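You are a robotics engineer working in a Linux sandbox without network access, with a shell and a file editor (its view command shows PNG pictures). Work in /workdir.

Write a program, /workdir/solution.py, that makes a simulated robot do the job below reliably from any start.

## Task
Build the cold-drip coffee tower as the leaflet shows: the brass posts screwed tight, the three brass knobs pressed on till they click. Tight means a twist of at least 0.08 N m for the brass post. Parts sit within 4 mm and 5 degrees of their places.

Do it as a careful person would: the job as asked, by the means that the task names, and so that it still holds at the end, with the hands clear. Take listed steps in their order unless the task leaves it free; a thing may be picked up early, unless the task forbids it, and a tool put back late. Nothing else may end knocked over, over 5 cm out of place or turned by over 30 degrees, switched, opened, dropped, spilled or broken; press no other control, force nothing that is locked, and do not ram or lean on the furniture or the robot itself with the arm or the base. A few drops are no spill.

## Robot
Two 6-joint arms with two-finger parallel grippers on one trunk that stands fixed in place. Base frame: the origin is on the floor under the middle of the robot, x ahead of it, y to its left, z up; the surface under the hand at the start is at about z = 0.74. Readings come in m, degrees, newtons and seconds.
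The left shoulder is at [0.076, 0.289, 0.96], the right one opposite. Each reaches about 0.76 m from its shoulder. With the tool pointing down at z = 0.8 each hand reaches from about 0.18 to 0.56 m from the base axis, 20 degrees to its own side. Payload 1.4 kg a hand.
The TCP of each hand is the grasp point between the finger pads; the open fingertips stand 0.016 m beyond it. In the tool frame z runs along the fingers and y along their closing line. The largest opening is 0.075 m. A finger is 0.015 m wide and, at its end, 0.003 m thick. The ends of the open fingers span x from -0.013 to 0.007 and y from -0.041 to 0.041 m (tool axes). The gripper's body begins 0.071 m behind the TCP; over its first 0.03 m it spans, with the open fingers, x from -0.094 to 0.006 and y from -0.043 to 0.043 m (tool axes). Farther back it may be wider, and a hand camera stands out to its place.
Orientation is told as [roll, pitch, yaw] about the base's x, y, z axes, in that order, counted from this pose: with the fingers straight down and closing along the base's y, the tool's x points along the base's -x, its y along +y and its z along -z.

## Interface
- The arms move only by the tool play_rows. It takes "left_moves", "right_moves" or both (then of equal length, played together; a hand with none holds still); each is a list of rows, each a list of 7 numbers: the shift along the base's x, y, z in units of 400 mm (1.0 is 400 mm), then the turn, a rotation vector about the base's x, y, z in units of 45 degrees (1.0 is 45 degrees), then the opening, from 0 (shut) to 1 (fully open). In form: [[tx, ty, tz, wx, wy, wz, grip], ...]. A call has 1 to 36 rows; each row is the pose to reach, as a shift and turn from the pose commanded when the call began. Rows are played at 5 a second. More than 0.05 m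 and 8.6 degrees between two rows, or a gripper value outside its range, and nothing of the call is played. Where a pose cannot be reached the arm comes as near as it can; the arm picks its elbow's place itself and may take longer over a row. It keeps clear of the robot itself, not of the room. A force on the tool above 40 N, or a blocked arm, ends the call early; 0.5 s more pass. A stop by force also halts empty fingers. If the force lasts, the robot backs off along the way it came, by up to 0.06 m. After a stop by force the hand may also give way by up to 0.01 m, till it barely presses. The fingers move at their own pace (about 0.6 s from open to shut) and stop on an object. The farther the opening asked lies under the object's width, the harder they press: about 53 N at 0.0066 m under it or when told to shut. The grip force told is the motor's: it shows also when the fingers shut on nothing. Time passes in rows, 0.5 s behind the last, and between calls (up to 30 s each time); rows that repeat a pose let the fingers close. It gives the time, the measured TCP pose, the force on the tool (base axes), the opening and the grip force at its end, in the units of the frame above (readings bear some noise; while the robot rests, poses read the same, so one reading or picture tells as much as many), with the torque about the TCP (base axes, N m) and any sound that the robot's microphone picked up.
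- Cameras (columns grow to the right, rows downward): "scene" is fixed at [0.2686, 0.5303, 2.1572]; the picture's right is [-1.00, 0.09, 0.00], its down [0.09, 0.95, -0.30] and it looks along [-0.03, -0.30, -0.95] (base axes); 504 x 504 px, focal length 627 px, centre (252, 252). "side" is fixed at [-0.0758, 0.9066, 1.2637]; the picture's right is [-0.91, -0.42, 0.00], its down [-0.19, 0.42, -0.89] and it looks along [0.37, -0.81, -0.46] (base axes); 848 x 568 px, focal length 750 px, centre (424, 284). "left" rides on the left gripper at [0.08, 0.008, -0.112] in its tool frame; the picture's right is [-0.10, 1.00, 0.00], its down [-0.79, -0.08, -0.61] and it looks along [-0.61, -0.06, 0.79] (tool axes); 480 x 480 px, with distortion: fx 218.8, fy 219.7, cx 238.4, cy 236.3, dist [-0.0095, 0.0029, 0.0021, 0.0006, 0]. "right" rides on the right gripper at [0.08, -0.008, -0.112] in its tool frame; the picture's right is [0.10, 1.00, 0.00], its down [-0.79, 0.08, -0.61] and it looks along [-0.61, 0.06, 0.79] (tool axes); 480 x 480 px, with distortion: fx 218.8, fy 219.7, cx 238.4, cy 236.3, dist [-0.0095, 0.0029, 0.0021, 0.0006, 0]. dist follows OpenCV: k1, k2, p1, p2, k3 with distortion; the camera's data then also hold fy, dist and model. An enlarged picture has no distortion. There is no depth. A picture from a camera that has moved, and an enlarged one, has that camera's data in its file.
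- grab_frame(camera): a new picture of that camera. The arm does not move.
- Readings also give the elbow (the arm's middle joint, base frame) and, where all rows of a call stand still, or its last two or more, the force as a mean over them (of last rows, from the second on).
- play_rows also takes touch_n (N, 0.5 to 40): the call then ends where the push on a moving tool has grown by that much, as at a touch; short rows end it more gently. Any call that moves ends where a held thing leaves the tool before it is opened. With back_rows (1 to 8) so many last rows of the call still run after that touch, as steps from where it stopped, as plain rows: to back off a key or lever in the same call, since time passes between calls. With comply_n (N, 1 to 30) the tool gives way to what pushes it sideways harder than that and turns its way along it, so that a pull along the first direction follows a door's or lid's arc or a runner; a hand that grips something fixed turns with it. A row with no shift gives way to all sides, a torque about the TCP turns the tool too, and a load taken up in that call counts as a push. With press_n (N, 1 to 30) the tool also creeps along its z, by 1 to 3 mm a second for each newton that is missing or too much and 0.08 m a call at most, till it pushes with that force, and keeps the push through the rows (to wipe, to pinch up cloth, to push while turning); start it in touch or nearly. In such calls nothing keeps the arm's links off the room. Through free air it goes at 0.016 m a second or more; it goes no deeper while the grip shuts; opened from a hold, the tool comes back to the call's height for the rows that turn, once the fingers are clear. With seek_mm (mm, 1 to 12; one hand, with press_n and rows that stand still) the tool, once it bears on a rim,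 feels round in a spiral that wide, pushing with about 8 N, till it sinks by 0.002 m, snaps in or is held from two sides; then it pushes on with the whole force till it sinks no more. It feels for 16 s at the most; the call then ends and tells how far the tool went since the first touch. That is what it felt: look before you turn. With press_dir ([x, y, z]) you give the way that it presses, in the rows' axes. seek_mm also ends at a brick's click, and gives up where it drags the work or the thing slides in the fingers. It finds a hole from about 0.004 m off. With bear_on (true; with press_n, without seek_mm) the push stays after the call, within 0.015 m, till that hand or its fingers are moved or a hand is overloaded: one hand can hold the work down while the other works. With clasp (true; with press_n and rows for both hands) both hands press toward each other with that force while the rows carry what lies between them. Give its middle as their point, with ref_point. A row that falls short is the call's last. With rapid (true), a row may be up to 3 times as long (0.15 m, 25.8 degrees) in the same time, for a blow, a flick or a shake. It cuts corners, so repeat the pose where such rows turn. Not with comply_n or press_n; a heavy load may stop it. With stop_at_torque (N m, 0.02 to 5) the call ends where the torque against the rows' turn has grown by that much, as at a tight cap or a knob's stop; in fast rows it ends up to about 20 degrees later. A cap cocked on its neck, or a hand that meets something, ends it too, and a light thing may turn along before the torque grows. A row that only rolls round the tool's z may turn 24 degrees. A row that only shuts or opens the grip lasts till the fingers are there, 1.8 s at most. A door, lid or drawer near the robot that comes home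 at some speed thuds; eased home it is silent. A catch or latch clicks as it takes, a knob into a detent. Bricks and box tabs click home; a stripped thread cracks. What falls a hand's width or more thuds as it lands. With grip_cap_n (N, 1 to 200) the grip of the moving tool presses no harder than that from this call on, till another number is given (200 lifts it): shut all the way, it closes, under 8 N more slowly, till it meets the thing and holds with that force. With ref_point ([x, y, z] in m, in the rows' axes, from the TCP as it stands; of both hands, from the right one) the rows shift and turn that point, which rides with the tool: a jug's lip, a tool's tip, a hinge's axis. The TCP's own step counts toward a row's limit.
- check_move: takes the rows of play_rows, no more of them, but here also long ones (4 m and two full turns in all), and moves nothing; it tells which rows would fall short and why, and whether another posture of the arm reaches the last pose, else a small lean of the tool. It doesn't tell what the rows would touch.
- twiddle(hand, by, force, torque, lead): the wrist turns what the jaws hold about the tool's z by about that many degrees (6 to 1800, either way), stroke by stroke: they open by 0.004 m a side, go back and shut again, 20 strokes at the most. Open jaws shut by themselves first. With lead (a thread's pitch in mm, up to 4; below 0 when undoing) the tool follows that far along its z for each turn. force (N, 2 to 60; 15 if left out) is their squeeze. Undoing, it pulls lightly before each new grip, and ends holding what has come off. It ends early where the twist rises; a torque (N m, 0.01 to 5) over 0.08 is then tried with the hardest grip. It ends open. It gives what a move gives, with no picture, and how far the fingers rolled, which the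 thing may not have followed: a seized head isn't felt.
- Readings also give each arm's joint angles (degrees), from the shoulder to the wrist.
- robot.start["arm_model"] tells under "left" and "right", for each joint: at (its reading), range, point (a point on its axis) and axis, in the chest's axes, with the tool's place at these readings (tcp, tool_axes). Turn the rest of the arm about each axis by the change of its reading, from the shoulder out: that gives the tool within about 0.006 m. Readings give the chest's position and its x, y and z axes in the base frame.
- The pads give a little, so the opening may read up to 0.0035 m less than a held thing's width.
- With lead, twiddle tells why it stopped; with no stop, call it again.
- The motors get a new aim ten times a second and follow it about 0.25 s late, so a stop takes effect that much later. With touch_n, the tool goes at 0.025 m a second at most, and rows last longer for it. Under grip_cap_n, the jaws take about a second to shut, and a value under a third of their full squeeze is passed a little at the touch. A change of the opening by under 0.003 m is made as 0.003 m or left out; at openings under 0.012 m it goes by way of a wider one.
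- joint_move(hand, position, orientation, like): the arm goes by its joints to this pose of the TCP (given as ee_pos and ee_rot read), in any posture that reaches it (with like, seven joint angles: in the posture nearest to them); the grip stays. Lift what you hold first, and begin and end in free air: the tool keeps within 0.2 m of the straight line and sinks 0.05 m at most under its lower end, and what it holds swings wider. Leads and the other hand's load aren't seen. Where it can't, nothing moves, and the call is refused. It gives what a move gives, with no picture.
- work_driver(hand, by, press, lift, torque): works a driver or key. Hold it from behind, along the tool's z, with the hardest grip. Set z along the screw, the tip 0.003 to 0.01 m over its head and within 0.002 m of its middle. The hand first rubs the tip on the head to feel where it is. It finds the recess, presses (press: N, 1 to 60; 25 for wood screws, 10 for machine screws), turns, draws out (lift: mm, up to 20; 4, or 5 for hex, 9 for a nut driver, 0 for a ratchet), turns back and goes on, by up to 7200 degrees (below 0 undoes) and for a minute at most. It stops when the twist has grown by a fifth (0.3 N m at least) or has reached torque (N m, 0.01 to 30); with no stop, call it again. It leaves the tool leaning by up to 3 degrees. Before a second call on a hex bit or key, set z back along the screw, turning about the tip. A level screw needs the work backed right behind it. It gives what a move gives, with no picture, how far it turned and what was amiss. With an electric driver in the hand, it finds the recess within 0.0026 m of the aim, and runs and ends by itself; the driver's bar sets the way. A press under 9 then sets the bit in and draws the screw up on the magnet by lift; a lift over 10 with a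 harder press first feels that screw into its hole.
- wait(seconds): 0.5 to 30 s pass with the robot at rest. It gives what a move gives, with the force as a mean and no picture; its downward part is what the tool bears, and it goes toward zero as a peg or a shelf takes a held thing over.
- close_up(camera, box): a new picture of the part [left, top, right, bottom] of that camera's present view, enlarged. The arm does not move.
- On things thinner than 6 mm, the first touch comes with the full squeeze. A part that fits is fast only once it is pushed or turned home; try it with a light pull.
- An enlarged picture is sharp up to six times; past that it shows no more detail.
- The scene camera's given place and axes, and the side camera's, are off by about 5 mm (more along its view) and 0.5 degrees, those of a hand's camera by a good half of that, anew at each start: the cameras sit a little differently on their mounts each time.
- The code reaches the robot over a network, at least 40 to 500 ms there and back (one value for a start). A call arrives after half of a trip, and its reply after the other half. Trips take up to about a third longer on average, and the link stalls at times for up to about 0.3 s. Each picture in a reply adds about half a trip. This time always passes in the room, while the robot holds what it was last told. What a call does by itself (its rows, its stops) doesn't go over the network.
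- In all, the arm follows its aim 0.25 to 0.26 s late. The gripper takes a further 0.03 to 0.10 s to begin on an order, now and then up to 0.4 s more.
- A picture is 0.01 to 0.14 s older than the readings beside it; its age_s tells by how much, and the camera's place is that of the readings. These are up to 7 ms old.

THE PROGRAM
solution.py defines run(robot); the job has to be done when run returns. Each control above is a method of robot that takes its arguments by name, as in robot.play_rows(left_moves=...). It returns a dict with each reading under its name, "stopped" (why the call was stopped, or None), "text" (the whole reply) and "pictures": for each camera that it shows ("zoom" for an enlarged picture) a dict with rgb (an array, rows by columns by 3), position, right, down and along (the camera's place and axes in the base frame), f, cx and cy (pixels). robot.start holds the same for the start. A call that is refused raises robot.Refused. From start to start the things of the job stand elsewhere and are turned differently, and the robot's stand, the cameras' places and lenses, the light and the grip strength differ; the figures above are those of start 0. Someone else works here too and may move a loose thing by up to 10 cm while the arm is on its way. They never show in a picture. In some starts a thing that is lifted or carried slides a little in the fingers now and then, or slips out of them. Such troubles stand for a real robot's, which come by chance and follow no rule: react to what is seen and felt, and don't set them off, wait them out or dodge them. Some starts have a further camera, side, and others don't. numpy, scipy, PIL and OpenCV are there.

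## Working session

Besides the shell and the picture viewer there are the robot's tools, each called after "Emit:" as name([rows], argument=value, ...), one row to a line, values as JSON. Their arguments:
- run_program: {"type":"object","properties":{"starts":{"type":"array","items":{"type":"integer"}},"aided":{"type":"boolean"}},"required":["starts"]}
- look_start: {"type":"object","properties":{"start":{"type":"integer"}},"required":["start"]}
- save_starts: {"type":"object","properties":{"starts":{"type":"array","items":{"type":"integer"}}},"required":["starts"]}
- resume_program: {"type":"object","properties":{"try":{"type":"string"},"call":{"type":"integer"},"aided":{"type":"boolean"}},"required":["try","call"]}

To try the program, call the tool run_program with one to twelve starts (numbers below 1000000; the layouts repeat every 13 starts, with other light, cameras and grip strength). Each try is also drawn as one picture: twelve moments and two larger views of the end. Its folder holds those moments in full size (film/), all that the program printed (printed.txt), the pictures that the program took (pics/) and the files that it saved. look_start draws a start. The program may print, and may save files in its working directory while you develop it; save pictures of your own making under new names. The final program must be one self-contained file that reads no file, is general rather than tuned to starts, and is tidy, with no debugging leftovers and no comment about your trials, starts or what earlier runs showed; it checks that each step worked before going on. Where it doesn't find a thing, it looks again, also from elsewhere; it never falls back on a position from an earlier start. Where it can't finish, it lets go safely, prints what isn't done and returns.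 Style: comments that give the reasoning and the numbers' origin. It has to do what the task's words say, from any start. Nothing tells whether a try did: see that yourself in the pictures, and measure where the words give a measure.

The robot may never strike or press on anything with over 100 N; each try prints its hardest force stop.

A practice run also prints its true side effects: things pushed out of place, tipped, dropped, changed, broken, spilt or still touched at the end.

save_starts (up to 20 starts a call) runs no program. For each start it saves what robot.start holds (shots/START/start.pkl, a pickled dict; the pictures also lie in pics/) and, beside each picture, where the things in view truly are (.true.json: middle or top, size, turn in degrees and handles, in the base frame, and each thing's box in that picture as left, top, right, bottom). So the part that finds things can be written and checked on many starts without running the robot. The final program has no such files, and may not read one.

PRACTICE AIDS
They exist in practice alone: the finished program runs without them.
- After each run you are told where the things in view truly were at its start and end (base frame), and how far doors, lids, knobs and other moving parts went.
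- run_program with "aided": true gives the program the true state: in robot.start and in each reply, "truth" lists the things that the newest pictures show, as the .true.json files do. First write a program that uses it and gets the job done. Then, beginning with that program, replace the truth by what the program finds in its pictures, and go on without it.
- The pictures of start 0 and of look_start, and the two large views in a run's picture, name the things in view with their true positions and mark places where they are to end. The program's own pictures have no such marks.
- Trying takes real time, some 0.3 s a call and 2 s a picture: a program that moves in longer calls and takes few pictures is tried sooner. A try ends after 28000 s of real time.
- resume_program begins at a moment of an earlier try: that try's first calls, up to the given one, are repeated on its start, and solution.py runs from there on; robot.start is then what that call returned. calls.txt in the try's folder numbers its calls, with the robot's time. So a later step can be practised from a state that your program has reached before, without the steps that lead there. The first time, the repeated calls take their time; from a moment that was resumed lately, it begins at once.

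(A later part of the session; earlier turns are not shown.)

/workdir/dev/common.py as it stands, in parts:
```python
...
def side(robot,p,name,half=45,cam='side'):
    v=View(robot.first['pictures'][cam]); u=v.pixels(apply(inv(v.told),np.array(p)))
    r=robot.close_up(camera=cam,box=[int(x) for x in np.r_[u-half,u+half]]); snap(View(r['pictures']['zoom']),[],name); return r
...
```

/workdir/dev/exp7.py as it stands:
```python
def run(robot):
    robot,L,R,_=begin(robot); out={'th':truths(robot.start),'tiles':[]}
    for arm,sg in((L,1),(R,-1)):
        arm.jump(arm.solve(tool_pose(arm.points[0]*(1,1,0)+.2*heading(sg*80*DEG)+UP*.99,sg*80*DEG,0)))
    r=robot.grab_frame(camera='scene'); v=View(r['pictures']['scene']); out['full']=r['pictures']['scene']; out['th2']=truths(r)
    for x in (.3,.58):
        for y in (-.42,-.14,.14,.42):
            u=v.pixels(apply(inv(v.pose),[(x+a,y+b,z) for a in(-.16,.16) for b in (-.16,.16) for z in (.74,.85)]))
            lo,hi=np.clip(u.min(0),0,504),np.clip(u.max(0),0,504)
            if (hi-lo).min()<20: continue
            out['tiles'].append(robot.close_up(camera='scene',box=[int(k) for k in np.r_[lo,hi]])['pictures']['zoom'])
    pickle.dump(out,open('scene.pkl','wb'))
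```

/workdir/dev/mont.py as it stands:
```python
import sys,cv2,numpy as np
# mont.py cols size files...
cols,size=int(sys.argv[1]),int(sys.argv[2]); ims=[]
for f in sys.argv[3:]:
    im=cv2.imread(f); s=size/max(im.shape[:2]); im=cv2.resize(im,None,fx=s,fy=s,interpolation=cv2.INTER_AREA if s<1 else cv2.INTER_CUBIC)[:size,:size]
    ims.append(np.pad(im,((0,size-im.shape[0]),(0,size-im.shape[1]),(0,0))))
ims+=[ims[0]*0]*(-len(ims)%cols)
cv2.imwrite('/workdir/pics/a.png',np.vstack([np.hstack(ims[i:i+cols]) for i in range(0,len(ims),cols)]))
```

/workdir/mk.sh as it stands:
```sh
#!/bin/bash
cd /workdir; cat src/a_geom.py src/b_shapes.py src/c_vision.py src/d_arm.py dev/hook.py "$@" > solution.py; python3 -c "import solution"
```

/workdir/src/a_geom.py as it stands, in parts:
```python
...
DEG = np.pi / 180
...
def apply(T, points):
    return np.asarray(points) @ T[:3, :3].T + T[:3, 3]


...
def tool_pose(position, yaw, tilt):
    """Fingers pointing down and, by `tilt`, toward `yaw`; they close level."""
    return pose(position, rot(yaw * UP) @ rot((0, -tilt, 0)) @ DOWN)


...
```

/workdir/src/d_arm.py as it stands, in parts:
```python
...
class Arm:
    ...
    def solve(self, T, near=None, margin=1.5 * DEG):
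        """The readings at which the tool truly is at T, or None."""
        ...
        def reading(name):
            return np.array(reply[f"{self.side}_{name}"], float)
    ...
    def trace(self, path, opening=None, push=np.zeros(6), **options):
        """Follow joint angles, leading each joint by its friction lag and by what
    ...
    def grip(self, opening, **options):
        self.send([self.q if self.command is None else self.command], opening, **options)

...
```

Emit:
run_program(starts=[26,27,28,29,30,31,32], aided=true)

```text
start 26: the program ran to its end; ended at 5 s after 11 calls; force stops 0; side effects: none; picture: runs/012_start26/film.png
truly, at the start (base frame, m): tower base middle [0.308, -0.094, 0.754], turned 64.0 degrees; black post middle [0.188, 0.302, 0.799], turned -92.0 degrees; black post middle [0.186, 0.25, 0.799], turned -92.0 degrees; black post middle [0.185, 0.198, 0.799], turned -92.0 degrees; dark shelf middle [0.37, 0.17, 0.745], turned -176.0 degrees; pale shelf middle [0.286, 0.441, 0.745], turned 53.0 degrees; glass carafe middle [0.236, -0.331, 0.774], turned 2.0 degrees; grounds cup middle [0.45, -0.286, 0.764], turned -176.0 degrees; drip screen middle [0.197, 0.055, 0.75], turned 93.0 degrees; blue water tank middle [0.406, -0.392, 0.779], turned -61.0 degrees; tank lid middle [0.333, -0.257, 0.755], turned -114.0 degrees; brass post middle [0.244, 0.301, 0.81], turned -92.0 degrees; brass knob middle [0.33, 0.051, 0.75], turned 123.0 degrees; brass post middle [0.242, 0.249, 0.81], turned -92.0 degrees; brass knob middle [0.187, -0.199, 0.75], turned -114.0 degrees; brass post middle [0.241, 0.197, 0.81], turned -92.0 degrees
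truly, at the end (base frame, m): tower base middle [0.308, -0.094, 0.754], turned 64.0 degrees; black post middle [0.188, 0.302, 0.799], turned -92.0 degrees; black post middle [0.186, 0.25, 0.799], turned -92.0 degrees; black post middle [0.185, 0.198, 0.799], turned -92.0 degrees; dark shelf middle [0.37, 0.17, 0.745], turned -176.0 degrees; pale shelf middle [0.286, 0.441, 0.745], turned 53.0 degrees; glass carafe middle [0.236, -0.331, 0.774], turned 2.0 degrees; grounds cup middle [0.45, -0.286, 0.764], turned -176.0 degrees; drip screen middle [0.197, 0.055, 0.75], turned 93.0 degrees; blue water tank middle [0.406, -0.392, 0.779], turned -61.0 degrees; tank lid middle [0.333, -0.257, 0.755], turned -114.0 degrees; brass post middle [0.244, 0.301, 0.81], turned -92.0 degrees; brass knob middle [0.33, 0.051, 0.75], turned 123.0 degrees; brass post middle [0.242, 0.249, 0.81], turned -92.0 degrees; brass knob middle [0.187, -0.199, 0.75], turned -114.0 degrees; brass post middle [0.241, 0.197, 0.81], turned -92.0 degrees

start 27: the program ran to its end; ended at 6 s after 11 calls; force stops 0; side effects: none; picture: runs/012_start27/film.png
truly, at the start (base frame, m): tower base middle [0.403, 0.066, 0.754], turned 22.0 degrees; black post middle [0.394, 0.329, 0.799], turned -96.0 degrees; black post middle [0.389, 0.277, 0.799], turned -96.0 degrees; black post middle [0.384, 0.225, 0.799], turned -96.0 degrees; dark shelf middle [0.614, 0.216, 0.745], turned -69.0 degrees; pale shelf middle [0.636, 0.39, 0.745], turned -84.0 degrees; glass carafe middle [0.646, -0.049, 0.774], turned 85.0 degrees; grounds cup middle [0.553, -0.002, 0.764], turned -71.0 degrees; drip screen middle [0.486, -0.355, 0.75], turned 105.0 degrees; blue water tank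 middle [0.478, -0.152, 0.779], turned -49.0 degrees; tank lid middle [0.551, -0.264, 0.755], turned 121.0 degrees; brass post middle [0.45, 0.323, 0.81], turned -96.0 degrees; brass knob middle [0.658, -0.201, 0.75], turned 4.0 degrees; brass post middle [0.445, 0.272, 0.81], turned -96.0 degrees; brass knob middle [0.577, -0.073, 0.75], turned 61.0 degrees; brass post middle [0.44, 0.22, 0.81], turned -96.0 degrees
truly, at the end (base frame, m): tower base middle [0.403, 0.066, 0.754], turned 22.0 degrees; black post middle [0.394, 0.329, 0.799], turned -96.0 degrees; black post middle [0.389, 0.277, 0.799], turned -96.0 degrees; black post middle [0.384, 0.225, 0.799], turned -96.0 degrees; dark shelf middle [0.614, 0.216, 0.745], turned -69.0 degrees; pale shelf middle [0.636, 0.39, 0.745], turned -84.0 degrees; glass carafe middle [0.646, -0.049, 0.774], turned 85.0 degrees; grounds cup middle [0.553, -0.002, 0.764], turned -71.0 degrees; drip screen middle [0.486, -0.355, 0.75], turned 105.0 degrees; blue water tank middle [0.478, -0.152, 0.779], turned -49.0 degrees; tank lid middle [0.551, -0.264, 0.755], turned 121.0 degrees; brass post middle [0.45, 0.323, 0.81], turned -96.0 degrees; brass knob middle [0.658, -0.201, 0.75], turned 4.0 degrees; brass post middle [0.445, 0.272, 0.81], turned -96.0 degrees; brass knob middle [0.577, -0.073, 0.75], turned 61.0 degrees; brass post middle [0.44, 0.22, 0.81], turned -96.0 degrees

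start 28: the program ran to its end; ended at 5 s after 11 calls; force stops 0; side effects: none; picture: runs/012_start28/film.png
truly, at the start (base frame, m): tower base middle [0.434, -0.037, 0.754], turned 67.0 degrees; black post middle [0.346, 0.254, 0.799], turned -115.0 degrees; black post middle [0.324, 0.207, 0.799], turned -115.0 degrees; black post middle [0.302, 0.16, 0.799], turned -115.0 degrees; dark shelf middle [0.549, 0.176, 0.745], turned 171.0 degrees; pale shelf middle [0.534, 0.347, 0.745], turned 148.0 degrees; glass carafe middle [0.34, -0.352, 0.774], turned 107.0 degrees; grounds cup middle [0.477, -0.201, 0.764], turned -159.0 degrees; drip screen middle [0.344, -0.197, 0.75], turned 87.0 degrees; blue water tank middle [0.574, -0.249, 0.779], turned -180.0 degrees; tank lid middle [0.512, -0.378, 0.755], turned 84.0 degrees; brass post middle [0.397, 0.23, 0.81], turned -115.0 degrees; brass knob middle [0.582, -0.065, 0.75], turned -3.0 degrees; brass post middle [0.375, 0.183, 0.81], turned -115.0 degrees; brass knob middle [0.294, -0.086, 0.75], turned 71.0 degrees; brass post middle [0.352, 0.136, 0.81], turned -115.0 degrees
truly, at the end (base frame, m): tower base middle [0.434, -0.037, 0.754], turned 67.0 degrees; black post middle [0.346, 0.254, 0.799], turned -115.0 degrees; black post middle [0.324, 0.207, 0.799], turned -115.0 degrees; black post middle [0.302, 0.16, 0.799], turned -115.0 degrees; dark shelf middle [0.549, 0.176, 0.745], turned 171.0 degrees; pale shelf middle [0.534, 0.347, 0.745], turned 148.0 degrees; glass carafe middle [0.34, -0.352, 0.774], turned 107.0 degrees; grounds cup middle [0.477, -0.201, 0.764], turned -159.0 degrees; drip screen middle [0.344, -0.197, 0.75], turned 87.0 degrees; blue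 water tank middle [0.574, -0.249, 0.779], turned -180.0 degrees; tank lid middle [0.512, -0.378, 0.755], turned 84.0 degrees; brass post middle [0.397, 0.23, 0.81], turned -115.0 degrees; brass knob middle [0.582, -0.065, 0.75], turned -3.0 degrees; brass post middle [0.375, 0.183, 0.81], turned -115.0 degrees; brass knob middle [0.294, -0.086, 0.75], turned 71.0 degrees; brass post middle [0.352, 0.136, 0.81], turned -115.0 degrees

start 29: the program ran to its end; ended at 4 s after 11 calls; force stops 0; side effects: none; picture: runs/012_start29/film.png
truly, at the start (base frame, m): tower base middle [0.494, 0.058, 0.754], turned -94.0 degrees; black post middle [0.421, 0.315, 0.799], turned -100.0 degrees; black post middle [0.413, 0.263, 0.799], turned -100.0 degrees; black post middle [0.404, 0.212, 0.799], turned -100.0 degrees; dark shelf middle [0.637, 0.236, 0.745], turned -80.0 degrees; pale shelf middle [0.62, 0.447, 0.745], turned -157.0 degrees; glass carafe middle [0.627, 0.011, 0.774], turned -62.0 degrees; grounds cup middle [0.486, -0.317, 0.764], turned 130.0 degrees; drip screen middle [0.624, -0.161, 0.75], turned 112.0 degrees; blue water tank middle [0.47, -0.182, 0.779], turned 97.0 degrees; tank lid middle [0.37, -0.273, 0.755], turned -81.0 degrees; brass post middle [0.477, 0.305, 0.81], turned -100.0 degrees; brass knob middle [0.498, -0.082, 0.75], turned -56.0 degrees; brass post middle [0.468, 0.254, 0.81], turned -100.0 degrees; brass knob middle [0.355, -0.024, 0.75], turned -52.0 degrees; brass post middle [0.459, 0.203, 0.81], turned -100.0 degrees
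truly, at the end (base frame, m): tower base middle [0.494, 0.058, 0.754], turned -94.0 degrees; black post middle [0.421, 0.315, 0.799], turned -100.0 degrees; black post middle [0.413, 0.263, 0.799], turned -100.0 degrees; black post middle [0.404, 0.212, 0.799], turned -100.0 degrees; dark shelf middle [0.637, 0.236, 0.745], turned -80.0 degrees; pale shelf middle [0.62, 0.447, 0.745], turned -157.0 degrees; glass carafe middle [0.627, 0.011, 0.774], turned -62.0 degrees; grounds cup middle [0.486, -0.317, 0.764], turned 130.0 degrees; drip screen middle [0.624, -0.161, 0.75], turned 112.0 degrees; blue water tank middle [0.47, -0.182, 0.779], turned 97.0 degrees; tank lid middle [0.37, -0.273, 0.755], turned -81.0 degrees; brass post middle [0.477, 0.305, 0.81], turned -100.0 degrees; brass knob middle [0.498, -0.082, 0.75], turned -56.0 degrees; brass post middle [0.468, 0.254, 0.81], turned -100.0 degrees; brass knob middle [0.355, -0.024, 0.75], turned -52.0 degrees; brass post middle [0.459, 0.203, 0.81], turned -100.0 degrees

start 30: the program ran to its end; ended at 7 s after 11 calls; force stops 0; side effects: none; picture: runs/012_start30/film.png
truly, at the start (base frame, m): tower base middle [0.41, -0.037, 0.754], turned 9.0 degrees; black post middle [0.385, 0.211, 0.799], turned -113.0 degrees; black post middle [0.365, 0.163, 0.799], turned -113.0 degrees; black post middle [0.345, 0.115, 0.799], turned -113.0 degrees; dark shelf middle [0.605, 0.134, 0.745], turned -74.0 degrees; pale shelf middle [0.598, 0.325, 0.745], turned 95.0 degrees; glass carafe middle [0.579, -0.439, 0.774], turned 22.0 degrees; grounds cup middle [0.484, -0.19, 0.764], turned -79.0 degrees; drip screen middle [0.612, -0.166, 0.75], turned 146.0 degrees; blue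 water tank middle [0.544, -0.289, 0.779], turned -135.0 degrees; tank lid middle [0.425, -0.291, 0.755], turned -19.0 degrees; brass post middle [0.437, 0.189, 0.81], turned -113.0 degrees; brass knob middle [0.586, -0.027, 0.75], turned 61.0 degrees; brass post middle [0.417, 0.141, 0.81], turned -113.0 degrees; brass knob middle [0.452, -0.436, 0.75], turned 18.0 degrees; brass post middle [0.397, 0.093, 0.81], turned -113.0 degrees
truly, at the end (base frame, m): tower base middle [0.41, -0.037, 0.754], turned 9.0 degrees; black post middle [0.385, 0.211, 0.799], turned -113.0 degrees; black post middle [0.365, 0.163, 0.799], turned -113.0 degrees; black post middle [0.345, 0.115, 0.799], turned -113.0 degrees; dark shelf middle [0.605, 0.134, 0.745], turned -74.0 degrees; pale shelf middle [0.598, 0.325, 0.745], turned 95.0 degrees; glass carafe middle [0.579, -0.439, 0.774], turned 22.0 degrees; grounds cup middle [0.484, -0.19, 0.764], turned -79.0 degrees; drip screen middle [0.612, -0.166, 0.75], turned 146.0 degrees; blue water tank middle [0.544, -0.289, 0.779], turned -135.0 degrees; tank lid middle [0.425, -0.291, 0.755], turned -19.0 degrees; brass post middle [0.437, 0.189, 0.81], turned -113.0 degrees; brass knob middle [0.586, -0.027, 0.75], turned 61.0 degrees; brass post middle [0.417, 0.141, 0.81], turned -113.0 degrees; brass knob middle [0.452, -0.436, 0.75], turned 18.0 degrees; brass post middle [0.397, 0.093, 0.81], turned -113.0 degrees

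start 31: the program ran to its end; ended at 6 s after 11 calls; force stops 0; side effects: none; picture: runs/012_start31/film.png
truly, at the start (base frame, m): tower base middle [0.407, -0.062, 0.754], turned 131.0 degrees; black post middle [0.394, 0.203, 0.799], turned -91.0 degrees; black post middle [0.393, 0.151, 0.799], turned -91.0 degrees; black post middle [0.391, 0.099, 0.799], turned -91.0 degrees; dark shelf middle [0.604, 0.008, 0.745], turned -111.0 degrees; pale shelf middle [0.578, 0.255, 0.745], turned -108.0 degrees; glass carafe middle [0.633, -0.234, 0.774], turned 36.0 degrees; grounds cup middle [0.485, -0.261, 0.764], turned 24.0 degrees; drip screen middle [0.429, -0.345, 0.75], turned 75.0 degrees; blue water tank middle [0.622, -0.457, 0.779], turned 84.0 degrees; tank lid middle [0.452, -0.472, 0.755], turned -16.0 degrees; brass post middle [0.45, 0.201, 0.81], turned -91.0 degrees; brass knob middle [0.37, -0.303, 0.75], turned 108.0 degrees; brass post middle [0.449, 0.149, 0.81], turned -91.0 degrees; brass knob middle [0.607, -0.309, 0.75], turned 61.0 degrees; brass post middle [0.447, 0.097, 0.81], turned -91.0 degrees
truly, at the end (base frame, m): tower base middle [0.407, -0.062, 0.754], turned 131.0 degrees; black post middle [0.394, 0.203, 0.799], turned -91.0 degrees; black post middle [0.393, 0.151, 0.799], turned -91.0 degrees; black post middle [0.391, 0.099, 0.799], turned -91.0 degrees; dark shelf middle [0.604, 0.008, 0.745], turned -111.0 degrees; pale shelf middle [0.578, 0.255, 0.745], turned -108.0 degrees; glass carafe middle [0.633, -0.234, 0.774], turned 36.0 degrees; grounds cup middle [0.485, -0.261, 0.764], turned 24.0 degrees; drip screen middle [0.429, -0.345, 0.75], turned 75.0 degrees; blue water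 tank middle [0.622, -0.457, 0.779], turned 84.0 degrees; tank lid middle [0.452, -0.472, 0.755], turned -16.0 degrees; brass post middle [0.45, 0.201, 0.81], turned -91.0 degrees; brass knob middle [0.37, -0.303, 0.75], turned 108.0 degrees; brass post middle [0.449, 0.149, 0.81], turned -91.0 degrees; brass knob middle [0.607, -0.309, 0.75], turned 61.0 degrees; brass post middle [0.447, 0.097, 0.81], turned -91.0 degrees

start 32: the program ran to its end; ended at 5 s after 11 calls; force stops 0; side effects: none; picture: runs/012_start32/film.png
truly, at the start (base frame, m): tower base middle [0.375, -0.078, 0.754], turned 131.0 degrees; black post middle [0.267, 0.24, 0.799], turned -89.0 degrees; black post middle [0.268, 0.188, 0.799], turned -89.0 degrees; black post middle [0.27, 0.136, 0.799], turned -89.0 degrees; dark shelf middle [0.429, 0.194, 0.745], turned -84.0 degrees; pale shelf middle [0.479, 0.362, 0.745], turned 4.0 degrees; glass carafe middle [0.553, -0.186, 0.774], turned -82.0 degrees; grounds cup middle [0.519, -0.29, 0.764], turned 40.0 degrees; drip screen middle [0.526, -0.008, 0.75], turned -154.0 degrees; blue water tank middle [0.457, -0.414, 0.779], turned -23.0 degrees; tank lid middle [0.325, -0.329, 0.755], turned -68.0 degrees; brass post middle [0.323, 0.241, 0.81], turned -89.0 degrees; brass knob middle [0.403, 0.071, 0.75], turned -85.0 degrees; brass post middle [0.324, 0.189, 0.81], turned -89.0 degrees; brass knob middle [0.435, -0.305, 0.75], turned -13.0 degrees; brass post middle [0.326, 0.137, 0.81], turned -89.0 degrees
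truly, at the end (base frame, m): tower base middle [0.375, -0.078, 0.754], turned 131.0 degrees; black post middle [0.267, 0.24, 0.799], turned -89.0 degrees; black post middle [0.268, 0.188, 0.799], turned -89.0 degrees; black post middle [0.27, 0.136, 0.799], turned -89.0 degrees; dark shelf middle [0.429, 0.194, 0.745], turned -84.0 degrees; pale shelf middle [0.479, 0.362, 0.745], turned 4.0 degrees; glass carafe middle [0.553, -0.186, 0.774], turned -82.0 degrees; grounds cup middle [0.519, -0.29, 0.764], turned 40.0 degrees; drip screen middle [0.526, -0.008, 0.75], turned -154.0 degrees; blue water tank middle [0.457, -0.414, 0.779], turned -23.0 degrees; tank lid middle [0.325, -0.329, 0.755], turned -68.0 degrees; brass post middle [0.323, 0.241, 0.81], turned -89.0 degrees; brass knob middle [0.403, 0.071, 0.75], turned -85.0 degrees; brass post middle [0.324, 0.189, 0.81], turned -89.0 degrees; brass knob middle [0.435, -0.305, 0.75], turned -13.0 degrees; brass post middle [0.326, 0.137, 0.81], turned -89.0 degrees
```

```bash
cd /workdir && python3 - <<'E'
s=open('dev/exp7.py').read()
s=s.replace("    pickle.dump(out","""    if 'side' in robot.first['pictures']:
        out['hand']=[]
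        for y,op in ((0,.075),(-80,.075),(60,.02)):
            G=tool_pose((.36,.12,.98),y*DEG-30*DEG,0); q=L.solve(G); L.trace(np.linspace(L.q,q,4)[1:],opening=op); L.grip(op)
            r=side(robot,apply(G,(-.02,0,-.09)),'hand',170); out['hand'].append((r['pictures']['zoom'],L.q,L.width))
    pickle.dump(out""")
open('dev/exp7.py','w').write(s)
E
./mk.sh dev/common.py dev/exp7.py
```

```text
(no output)
```

Emit:
run_program(starts=[33,34,35,36,37,38], aided=true)

```text
start 33: the program crashed; ended at 9 s after 14 calls; force stops 0; side effects: none; picture: runs/013_start33/film.png
truly, at the start (base frame, m): tower base middle [0.378, -0.16, 0.754], turned 173.0 degrees; black post middle [0.295, 0.149, 0.799], turned -84.0 degrees; black post middle [0.3, 0.097, 0.799], turned -84.0 degrees; black post middle [0.305, 0.046, 0.799], turned -84.0 degrees; dark shelf middle [0.491, 0.043, 0.745], turned 89.0 degrees; pale shelf middle [0.507, 0.231, 0.745], turned 23.0 degrees; glass carafe middle [0.512, -0.108, 0.774], turned 89.0 degrees; grounds cup middle [0.274, -0.444, 0.764], turned 54.0 degrees; drip screen middle [0.474, -0.387, 0.75], turned -168.0 degrees; blue water tank middle [0.561, -0.212, 0.779], turned -157.0 degrees; tank lid middle [0.546, -0.477, 0.755], turned -11.0 degrees; brass post middle [0.35, 0.155, 0.81], turned -84.0 degrees; brass knob middle [0.351, -0.359, 0.75], turned 71.0 degrees; brass post middle [0.355, 0.103, 0.81], turned -84.0 degrees; brass knob middle [0.329, -0.007, 0.75], turned 136.0 degrees; brass post middle [0.36, 0.051, 0.81], turned -84.0 degrees
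truly, at the end (base frame, m): tower base middle [0.378, -0.16, 0.754], turned 173.0 degrees; black post middle [0.295, 0.149, 0.799], turned -84.0 degrees; black post middle [0.3, 0.097, 0.799], turned -84.0 degrees; black post middle [0.305, 0.046, 0.799], turned -84.0 degrees; dark shelf middle [0.491, 0.043, 0.745], turned 89.0 degrees; pale shelf middle [0.507, 0.231, 0.745], turned 23.0 degrees; glass carafe middle [0.512, -0.108, 0.774], turned 89.0 degrees; grounds cup middle [0.274, -0.444, 0.764], turned 54.0 degrees; drip screen middle [0.474, -0.387, 0.75], turned -168.0 degrees; blue water tank middle [0.561, -0.212, 0.779], turned -157.0 degrees; tank lid middle [0.546, -0.477, 0.755], turned -11.0 degrees; brass post middle [0.35, 0.155, 0.81], turned -84.0 degrees; brass knob middle [0.351, -0.359, 0.75], turned 71.0 degrees; brass post middle [0.355, 0.103, 0.81], turned -84.0 degrees; brass knob middle [0.329, -0.007, 0.75], turned 136.0 degrees; brass post middle [0.36, 0.051, 0.81], turned -84.0 degrees
Traceback (most recent call last):
  File "solution.py", line 805, in run
    r=side(robot,apply(G,(-.02,0,-.09)),'hand',170); out['hand'].append((r['pictures']['zoom'],L.q,L.width))
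  File "solution.py", line 783, in side
    r=robot.close_up(camera=cam,box=[int(x) for x in np.r_[u-half,u+half]]); snap(View(r['pictures']['zoom']),[],name); return r
  File "solution.py", line 729, in g
    s.n+=1; s.last=f(**kw); return s.last
                   ~^^^^^^
Refused: -116 is not a number from 0 to 568

start 34: the program crashed; ended at 11 s after 14 calls; force stops 0; side effects: none; picture: runs/013_start34/film.png
truly, at the start (base frame, m): tower base middle [0.481, -0.019, 0.754], turned 4.0 degrees; black post middle [0.413, 0.307, 0.799], turned -81.0 degrees; black post middle [0.421, 0.255, 0.799], turned -81.0 degrees; black post middle [0.43, 0.204, 0.799], turned -81.0 degrees; dark shelf middle [0.609, 0.153, 0.745], turned -69.0 degrees; pale shelf middle [0.617, 0.375, 0.745], turned -116.0 degrees; glass carafe middle [0.652, -0.103, 0.774], turned -76.0 degrees; grounds cup middle [0.419, -0.228, 0.764], turned 70.0 degrees; drip screen middle [0.557, -0.163, 0.75], turned 172.0 degrees; blue water tank middle [0.641, -0.33, 0.779], turned -12.0 degrees; tank lid middle [0.575, -0.238, 0.755], turned -174.0 degrees; brass post middle [0.469, 0.315, 0.81], turned -81.0 degrees; brass knob middle [0.417, 0.133, 0.75], turned 173.0 degrees; brass post middle [0.477, 0.264, 0.81], turned -81.0 degrees; brass knob middle [0.452, -0.141, 0.75], turned -157.0 degrees; brass post middle [0.485, 0.213, 0.81], turned -81.0 degrees
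truly, at the end (base frame, m): tower base middle [0.481, -0.019, 0.754], turned 4.0 degrees; black post middle [0.413, 0.307, 0.799], turned -81.0 degrees; black post middle [0.421, 0.255, 0.799], turned -81.0 degrees; black post middle [0.43, 0.204, 0.799], turned -81.0 degrees; dark shelf middle [0.609, 0.153, 0.745], turned -69.0 degrees; pale shelf middle [0.617, 0.375, 0.745], turned -116.0 degrees; glass carafe middle [0.652, -0.103, 0.774], turned -76.0 degrees; grounds cup middle [0.419, -0.228, 0.764], turned 70.0 degrees; drip screen middle [0.557, -0.163, 0.75], turned 172.0 degrees; blue water tank middle [0.641, -0.33, 0.779], turned -12.0 degrees; tank lid middle [0.575, -0.238, 0.755], turned -174.0 degrees; brass post middle [0.469, 0.315, 0.81], turned -81.0 degrees; brass knob middle [0.417, 0.133, 0.75], turned 173.0 degrees; brass post middle [0.477, 0.264, 0.81], turned -81.0 degrees; brass knob middle [0.452, -0.141, 0.75], turned -157.0 degrees; brass post middle [0.485, 0.213, 0.81], turned -81.0 degrees
Traceback (most recent call last):
  File "solution.py", line 805, in run
    r=side(robot,apply(G,(-.02,0,-.09)),'hand',170); out['hand'].append((r['pictures']['zoom'],L.q,L.width))
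  File "solution.py", line 783, in side
    r=robot.close_up(camera=cam,box=[int(x) for x in np.r_[u-half,u+half]]); snap(View(r['pictures']['zoom']),[],name); return r
  File "solution.py", line 729, in g
    s.n+=1; s.last=f(**kw); return s.last
                   ~^^^^^^
Refused: -48 is not a number from 0 to 568

start 35: the program crashed; ended at 10 s after 14 calls; force stops 0; side effects: none; picture: runs/013_start35/film.png
truly, at the start (base frame, m): tower base middle [0.537, -0.046, 0.754], turned -98.0 degrees; black post middle [0.401, 0.305, 0.799], turned -93.0 degrees; black post middle [0.398, 0.253, 0.799], turned -93.0 degrees; black post middle [0.396, 0.202, 0.799], turned -93.0 degrees; dark shelf middle [0.572, 0.171, 0.745], turned -91.0 degrees; pale shelf middle [0.566, 0.345, 0.745], turned -89.0 degrees; glass carafe middle [0.602, -0.221, 0.774], turned -48.0 degrees; grounds cup middle [0.417, -0.239, 0.764], turned -151.0 degrees; drip screen middle [0.401, -0.047, 0.75], turned -3.0 degrees; blue water tank middle [0.574, -0.31, 0.779], turned 8.0 degrees; tank lid middle [0.482, -0.399, 0.755], turned 36.0 degrees; brass post middle [0.456, 0.303, 0.81], turned -93.0 degrees; brass knob middle [0.648, -0.014, 0.75], turned 124.0 degrees; brass post middle [0.454, 0.251, 0.81], turned -93.0 degrees; brass knob middle [0.374, 0.011, 0.75], turned 115.0 degrees; brass post middle [0.452, 0.199, 0.81], turned -93.0 degrees
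truly, at the end (base frame, m): tower base middle [0.537, -0.046, 0.754], turned -98.0 degrees; black post middle [0.401, 0.305, 0.799], turned -93.0 degrees; black post middle [0.398, 0.253, 0.799], turned -93.0 degrees; black post middle [0.396, 0.202, 0.799], turned -93.0 degrees; dark shelf middle [0.572, 0.171, 0.745], turned -91.0 degrees; pale shelf middle [0.566, 0.345, 0.745], turned -89.0 degrees; glass carafe middle [0.602, -0.221, 0.774], turned -48.0 degrees; grounds cup middle [0.417, -0.239, 0.764], turned -151.0 degrees; drip screen middle [0.401, -0.047, 0.75], turned -3.0 degrees; blue water tank middle [0.574, -0.31, 0.779], turned 8.0 degrees; tank lid middle [0.482, -0.399, 0.755], turned 36.0 degrees; brass post middle [0.456, 0.303, 0.81], turned -93.0 degrees; brass knob middle [0.648, -0.014, 0.75], turned 124.0 degrees; brass post middle [0.454, 0.251, 0.81], turned -93.0 degrees; brass knob middle [0.374, 0.011, 0.75], turned 115.0 degrees; brass post middle [0.452, 0.199, 0.81], turned -93.0 degrees
Traceback (most recent call last):
  File "solution.py", line 805, in run
    r=side(robot,apply(G,(-.02,0,-.09)),'hand',170); out['hand'].append((r['pictures']['zoom'],L.q,L.width))
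  File "solution.py", line 783, in side
    r=robot.close_up(camera=cam,box=[int(x) for x in np.r_[u-half,u+half]]); snap(View(r['pictures']['zoom']),[],name); return r
  File "solution.py", line 729, in g
    s.n+=1; s.last=f(**kw); return s.last
                   ~^^^^^^
Refused: -77 is not a number from 0 to 568

start 36: the program crashed; ended at 11 s after 14 calls; force stops 0; side effects: none; picture: runs/013_start36/film.png
truly, at the start (base frame, m): tower base middle [0.489, 0.122, 0.754], turned -5.0 degrees; black post middle [0.446, 0.414, 0.799], turned -95.0 degrees; black post middle [0.441, 0.362, 0.799], turned -95.0 degrees; black post middle [0.436, 0.311, 0.799], turned -95.0 degrees; dark shelf middle [0.673, 0.218, 0.745], turned -153.0 degrees; pale shelf middle [0.659, 0.444, 0.745], turned 66.0 degrees; glass carafe middle [0.657, -0.07, 0.774], turned -90.0 degrees; grounds cup middle [0.613, 0.07, 0.764], turned 175.0 degrees; drip screen middle [0.463, -0.091, 0.75], turned 166.0 degrees; blue water tank middle [0.464, -0.283, 0.779], turned -40.0 degrees; tank lid middle [0.562, -0.137, 0.755], turned 156.0 degrees; brass post middle [0.502, 0.409, 0.81], turned -95.0 degrees; brass knob middle [0.554, -0.244, 0.75], turned 20.0 degrees; brass post middle [0.497, 0.357, 0.81], turned -95.0 degrees; brass knob middle [0.468, -0.2, 0.75], turned -42.0 degrees; brass post middle [0.492, 0.305, 0.81], turned -95.0 degrees
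truly, at the end (base frame, m): tower base middle [0.489, 0.122, 0.754], turned -5.0 degrees; black post middle [0.446, 0.414, 0.799], turned -95.0 degrees; black post middle [0.441, 0.362, 0.799], turned -95.0 degrees; black post middle [0.436, 0.311, 0.799], turned -95.0 degrees; dark shelf middle [0.673, 0.218, 0.745], turned -153.0 degrees; pale shelf middle [0.659, 0.444, 0.745], turned 66.0 degrees; glass carafe middle [0.657, -0.07, 0.774], turned -90.0 degrees; grounds cup middle [0.613, 0.07, 0.764], turned 175.0 degrees; drip screen middle [0.463, -0.091, 0.75], turned 166.0 degrees; blue water tank middle [0.464, -0.283, 0.779], turned -40.0 degrees; tank lid middle [0.562, -0.137, 0.755], turned 156.0 degrees; brass post middle [0.502, 0.409, 0.81], turned -95.0 degrees; brass knob middle [0.554, -0.244, 0.75], turned 20.0 degrees; brass post middle [0.497, 0.357, 0.81], turned -95.0 degrees; brass knob middle [0.468, -0.2, 0.75], turned -42.0 degrees; brass post middle [0.492, 0.305, 0.81], turned -95.0 degrees
Traceback (most recent call last):
  File "solution.py", line 805, in run
    r=side(robot,apply(G,(-.02,0,-.09)),'hand',170); out['hand'].append((r['pictures']['zoom'],L.q,L.width))
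  File "solution.py", line 783, in side
    r=robot.close_up(camera=cam,box=[int(x) for x in np.r_[u-half,u+half]]); snap(View(r['pictures']['zoom']),[],name); return r
  File "solution.py", line 729, in g
    s.n+=1; s.last=f(**kw); return s.last
                   ~^^^^^^
Refused: -60 is not a number from 0 to 568

start 37: the program crashed; ended at 11 s after 14 calls; force stops 0; side effects: none; picture: runs/013_start37/film.png
truly, at the start (base frame, m): tower base middle [0.446, 0.15, 0.754], turned -95.0 degrees; black post middle [0.34, 0.398, 0.799], turned -91.0 degrees; black post middle [0.339, 0.346, 0.799], turned -91.0 degrees; black post middle [0.339, 0.294, 0.799], turned -91.0 degrees; dark shelf middle [0.564, 0.339, 0.745], turned -63.0 degrees; pale shelf middle [0.532, 0.567, 0.745], turned 27.0 degrees; glass carafe middle [0.401, 0.024, 0.774], turned -180.0 degrees; grounds cup middle [0.595, 0.01, 0.764], turned -18.0 degrees; drip screen middle [0.592, -0.086, 0.75], turned 34.0 degrees; blue water tank middle [0.544, -0.212, 0.779], turned -109.0 degrees; tank lid middle [0.431, -0.228, 0.755], turned 178.0 degrees; brass post middle [0.396, 0.397, 0.81], turned -91.0 degrees; brass knob middle [0.324, -0.033, 0.75], turned 71.0 degrees; brass post middle [0.395, 0.345, 0.81], turned -91.0 degrees; brass knob middle [0.335, 0.07, 0.75], turned -30.0 degrees; brass post middle [0.395, 0.293, 0.81], turned -91.0 degrees
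truly, at the end (base frame, m): tower base middle [0.446, 0.15, 0.754], turned -95.0 degrees; black post middle [0.34, 0.398, 0.799], turned -91.0 degrees; black post middle [0.339, 0.346, 0.799], turned -91.0 degrees; black post middle [0.339, 0.294, 0.799], turned -91.0 degrees; dark shelf middle [0.564, 0.339, 0.745], turned -63.0 degrees; pale shelf middle [0.532, 0.567, 0.745], turned 27.0 degrees; glass carafe middle [0.401, 0.024, 0.774], turned -180.0 degrees; grounds cup middle [0.595, 0.01, 0.764], turned -18.0 degrees; drip screen middle [0.592, -0.086, 0.75], turned 34.0 degrees; blue water tank middle [0.544, -0.212, 0.779], turned -109.0 degrees; tank lid middle [0.431, -0.228, 0.755], turned 178.0 degrees; brass post middle [0.396, 0.397, 0.81], turned -91.0 degrees; brass knob middle [0.324, -0.033, 0.75], turned 71.0 degrees; brass post middle [0.395, 0.345, 0.81], turned -91.0 degrees; brass knob middle [0.335, 0.07, 0.75], turned -30.0 degrees; brass post middle [0.395, 0.293, 0.81], turned -91.0 degrees
Traceback (most recent call last):
  File "solution.py", line 805, in run
    r=side(robot,apply(G,(-.02,0,-.09)),'hand',170); out['hand'].append((r['pictures']['zoom'],L.q,L.width))
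  File "solution.py", line 783, in side
    r=robot.close_up(camera=cam,box=[int(x) for x in np.r_[u-half,u+half]]); snap(View(r['pictures']['zoom']),[],name); return r
  File "solution.py", line 729, in g
    s.n+=1; s.last=f(**kw); return s.last
                   ~^^^^^^
Refused: -45 is not a number from 0 to 568

start 38: the program crashed; ended at 9 s after 14 calls; force stops 0; side effects: none; picture: runs/013_start38/film.png
truly, at the start (base frame, m): tower base middle [0.44, -0.093, 0.754], turned -166.0 degrees; black post middle [0.316, 0.195, 0.799], turned -94.0 degrees; black post middle [0.312, 0.143, 0.799], turned -94.0 degrees; black post middle [0.309, 0.091, 0.799], turned -94.0 degrees; dark shelf middle [0.481, 0.1, 0.745], turned 99.0 degrees; pale shelf middle [0.51, 0.264, 0.745], turned -171.0 degrees; glass carafe middle [0.421, -0.239, 0.774], turned 151.0 degrees; grounds cup middle [0.542, -0.253, 0.764], turned -80.0 degrees; drip screen middle [0.565, -0.471, 0.75], turned -125.0 degrees; blue water tank middle [0.334, -0.465, 0.779], turned 105.0 degrees; tank lid middle [0.37, -0.34, 0.755], turned 52.0 degrees; brass post middle [0.372, 0.191, 0.81], turned -94.0 degrees; brass knob middle [0.588, -0.11, 0.75], turned -157.0 degrees; brass post middle [0.368, 0.139, 0.81], turned -94.0 degrees; brass knob middle [0.521, -0.326, 0.75], turned 110.0 degrees; brass post middle [0.365, 0.087, 0.81], turned -94.0 degrees
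truly, at the end (base frame, m): tower base middle [0.44, -0.093, 0.754], turned -166.0 degrees; black post middle [0.316, 0.195, 0.799], turned -94.0 degrees; black post middle [0.312, 0.143, 0.799], turned -94.0 degrees; black post middle [0.309, 0.091, 0.799], turned -94.0 degrees; dark shelf middle [0.481, 0.1, 0.745], turned 99.0 degrees; pale shelf middle [0.51, 0.264, 0.745], turned -171.0 degrees; glass carafe middle [0.421, -0.239, 0.774], turned 151.0 degrees; grounds cup middle [0.542, -0.253, 0.764], turned -80.0 degrees; drip screen middle [0.565, -0.471, 0.75], turned -125.0 degrees; blue water tank middle [0.334, -0.465, 0.779], turned 105.0 degrees; tank lid middle [0.37, -0.34, 0.755], turned 52.0 degrees; brass post middle [0.372, 0.191, 0.81], turned -94.0 degrees; brass knob middle [0.588, -0.11, 0.75], turned -157.0 degrees; brass post middle [0.368, 0.139, 0.81], turned -94.0 degrees; brass knob middle [0.521, -0.326, 0.75], turned 110.0 degrees; brass post middle [0.365, 0.087, 0.81], turned -94.0 degrees
Traceback (most recent call last):
  File "solution.py", line 805, in run
    r=side(robot,apply(G,(-.02,0,-.09)),'hand',170); out['hand'].append((r['pictures']['zoom'],L.q,L.width))
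  File "solution.py", line 783, in side
    r=robot.close_up(camera=cam,box=[int(x) for x in np.r_[u-half,u+half]]); snap(View(r['pictures']['zoom']),[],name); return r
  File "solution.py", line 729, in g
    s.n+=1; s.last=f(**kw); return s.last
                   ~^^^^^^
Refused: -35 is not a number from 0 to 568
```

```bash
cd /workdir && ls runs/013_*/dbg; python3 dev/mont.py 3 530 runs/013_*/dbg/*.png
```

```text
ls: cannot access 'runs/013_*/dbg': No such file or directory
[ WARN:0@0.005] global loadsave.cpp:275 findDecoder imread_('runs/013_*/dbg/*.png'): can't open/read file: check file path/integrity
Traceback (most recent call last):
  File "/workdir/dev/mont.py", line 5, in <module>
    im=cv2.imread(f); s=size/max(im.shape[:2]); im=cv2.resize(im,None,fx=s,fy=s,interpolation=cv2.INTER_AREA if s<1 else cv2.INTER_CUBIC)[:size,:size]
                                 ^^^^^^^^
AttributeError: 'NoneType' object has no attribute 'shape'
```

View /workdir/pics/a.png

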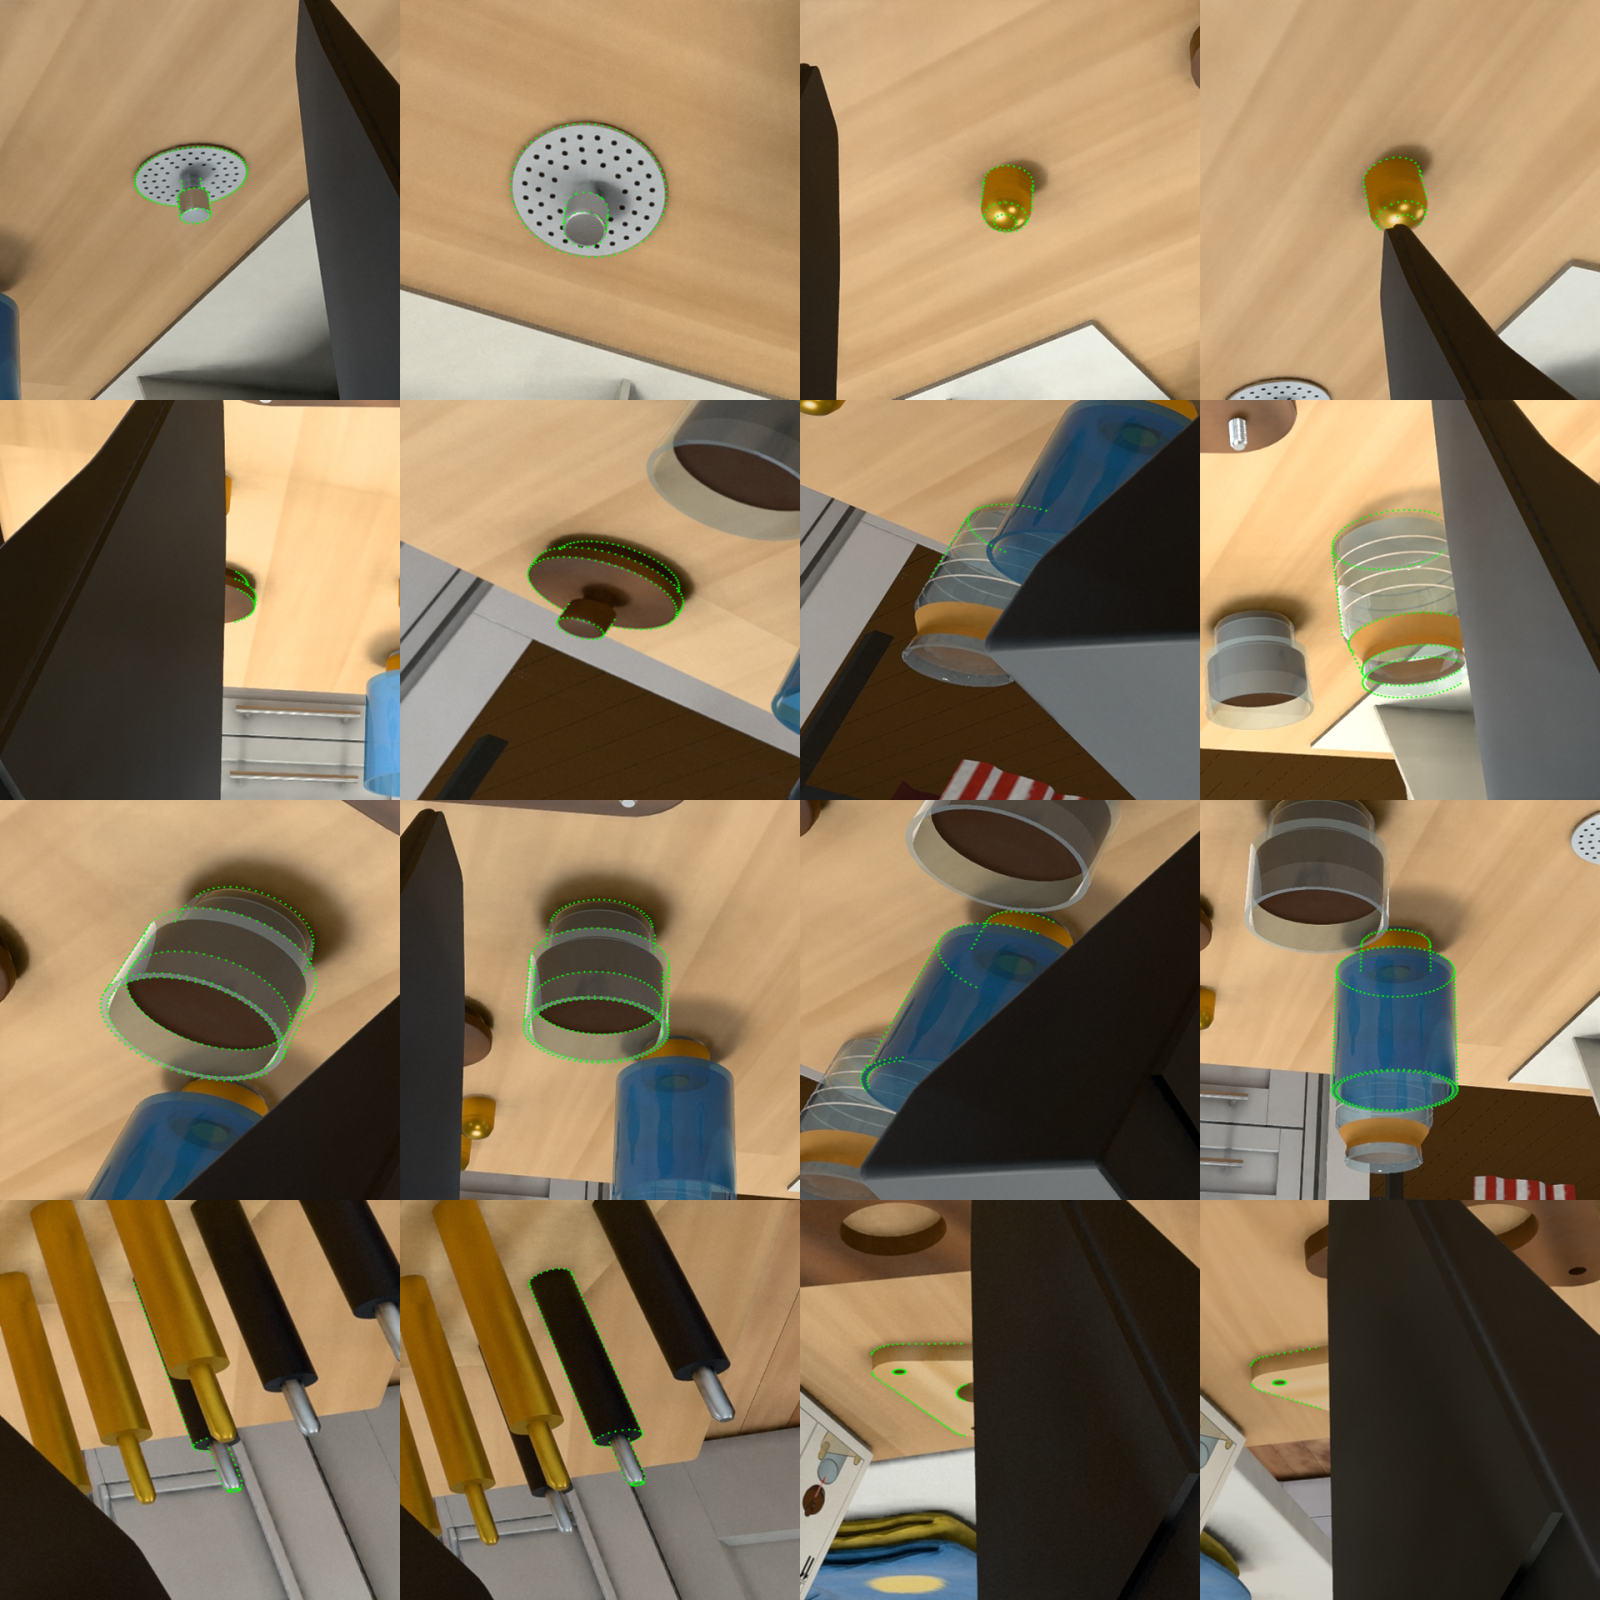

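```bash
cd /workdir
ls runs/013_start33/pics runs/013_start33/film; cat runs/013_start33/pics/004_zoom.json 2>/dev/null | head -c 900; python3 dev/mont.py 3 560 $(for s in 33 34 35 36 37 38; do ls runs/013_start$s/film/* | tail -n 1; done)
```

```text
runs/013_start33/film:
00_0s.png
01_0s.png
02_3s.png
03_3s.png
04_3s.png
05_3s.png
06_9s.png
07_9s.png
08_9s.png
09_9s.png
10_9s.png
11_9s.png

runs/013_start33/pics:
000_left.json
000_left.png
000_right.json
000_right.png
000_scene.json
000_scene.png
000_side.json
000_side.png
003_scene.json
003_scene.png
004_zoom.json
004_zoom.png
005_zoom.json
005_zoom.png
006_zoom.json
006_zoom.png
007_zoom.json
007_zoom.png
008_zoom.json
008_zoom.png
009_zoom.json
009_zoom.png
010_zoom.json
010_zoom.png
011_zoom.json
011_zoom.png
{"position": [0.0296, -0.0209, 1.4983], "right": [-0.2667, -0.9638, 0.0], "down": [-0.747, 0.2067, -0.6318], "along": [0.6089, -0.1685, -0.7751], "f": 788.2, "cx": -98.4, "cy": 70.9, "age_s": 0.043}
```

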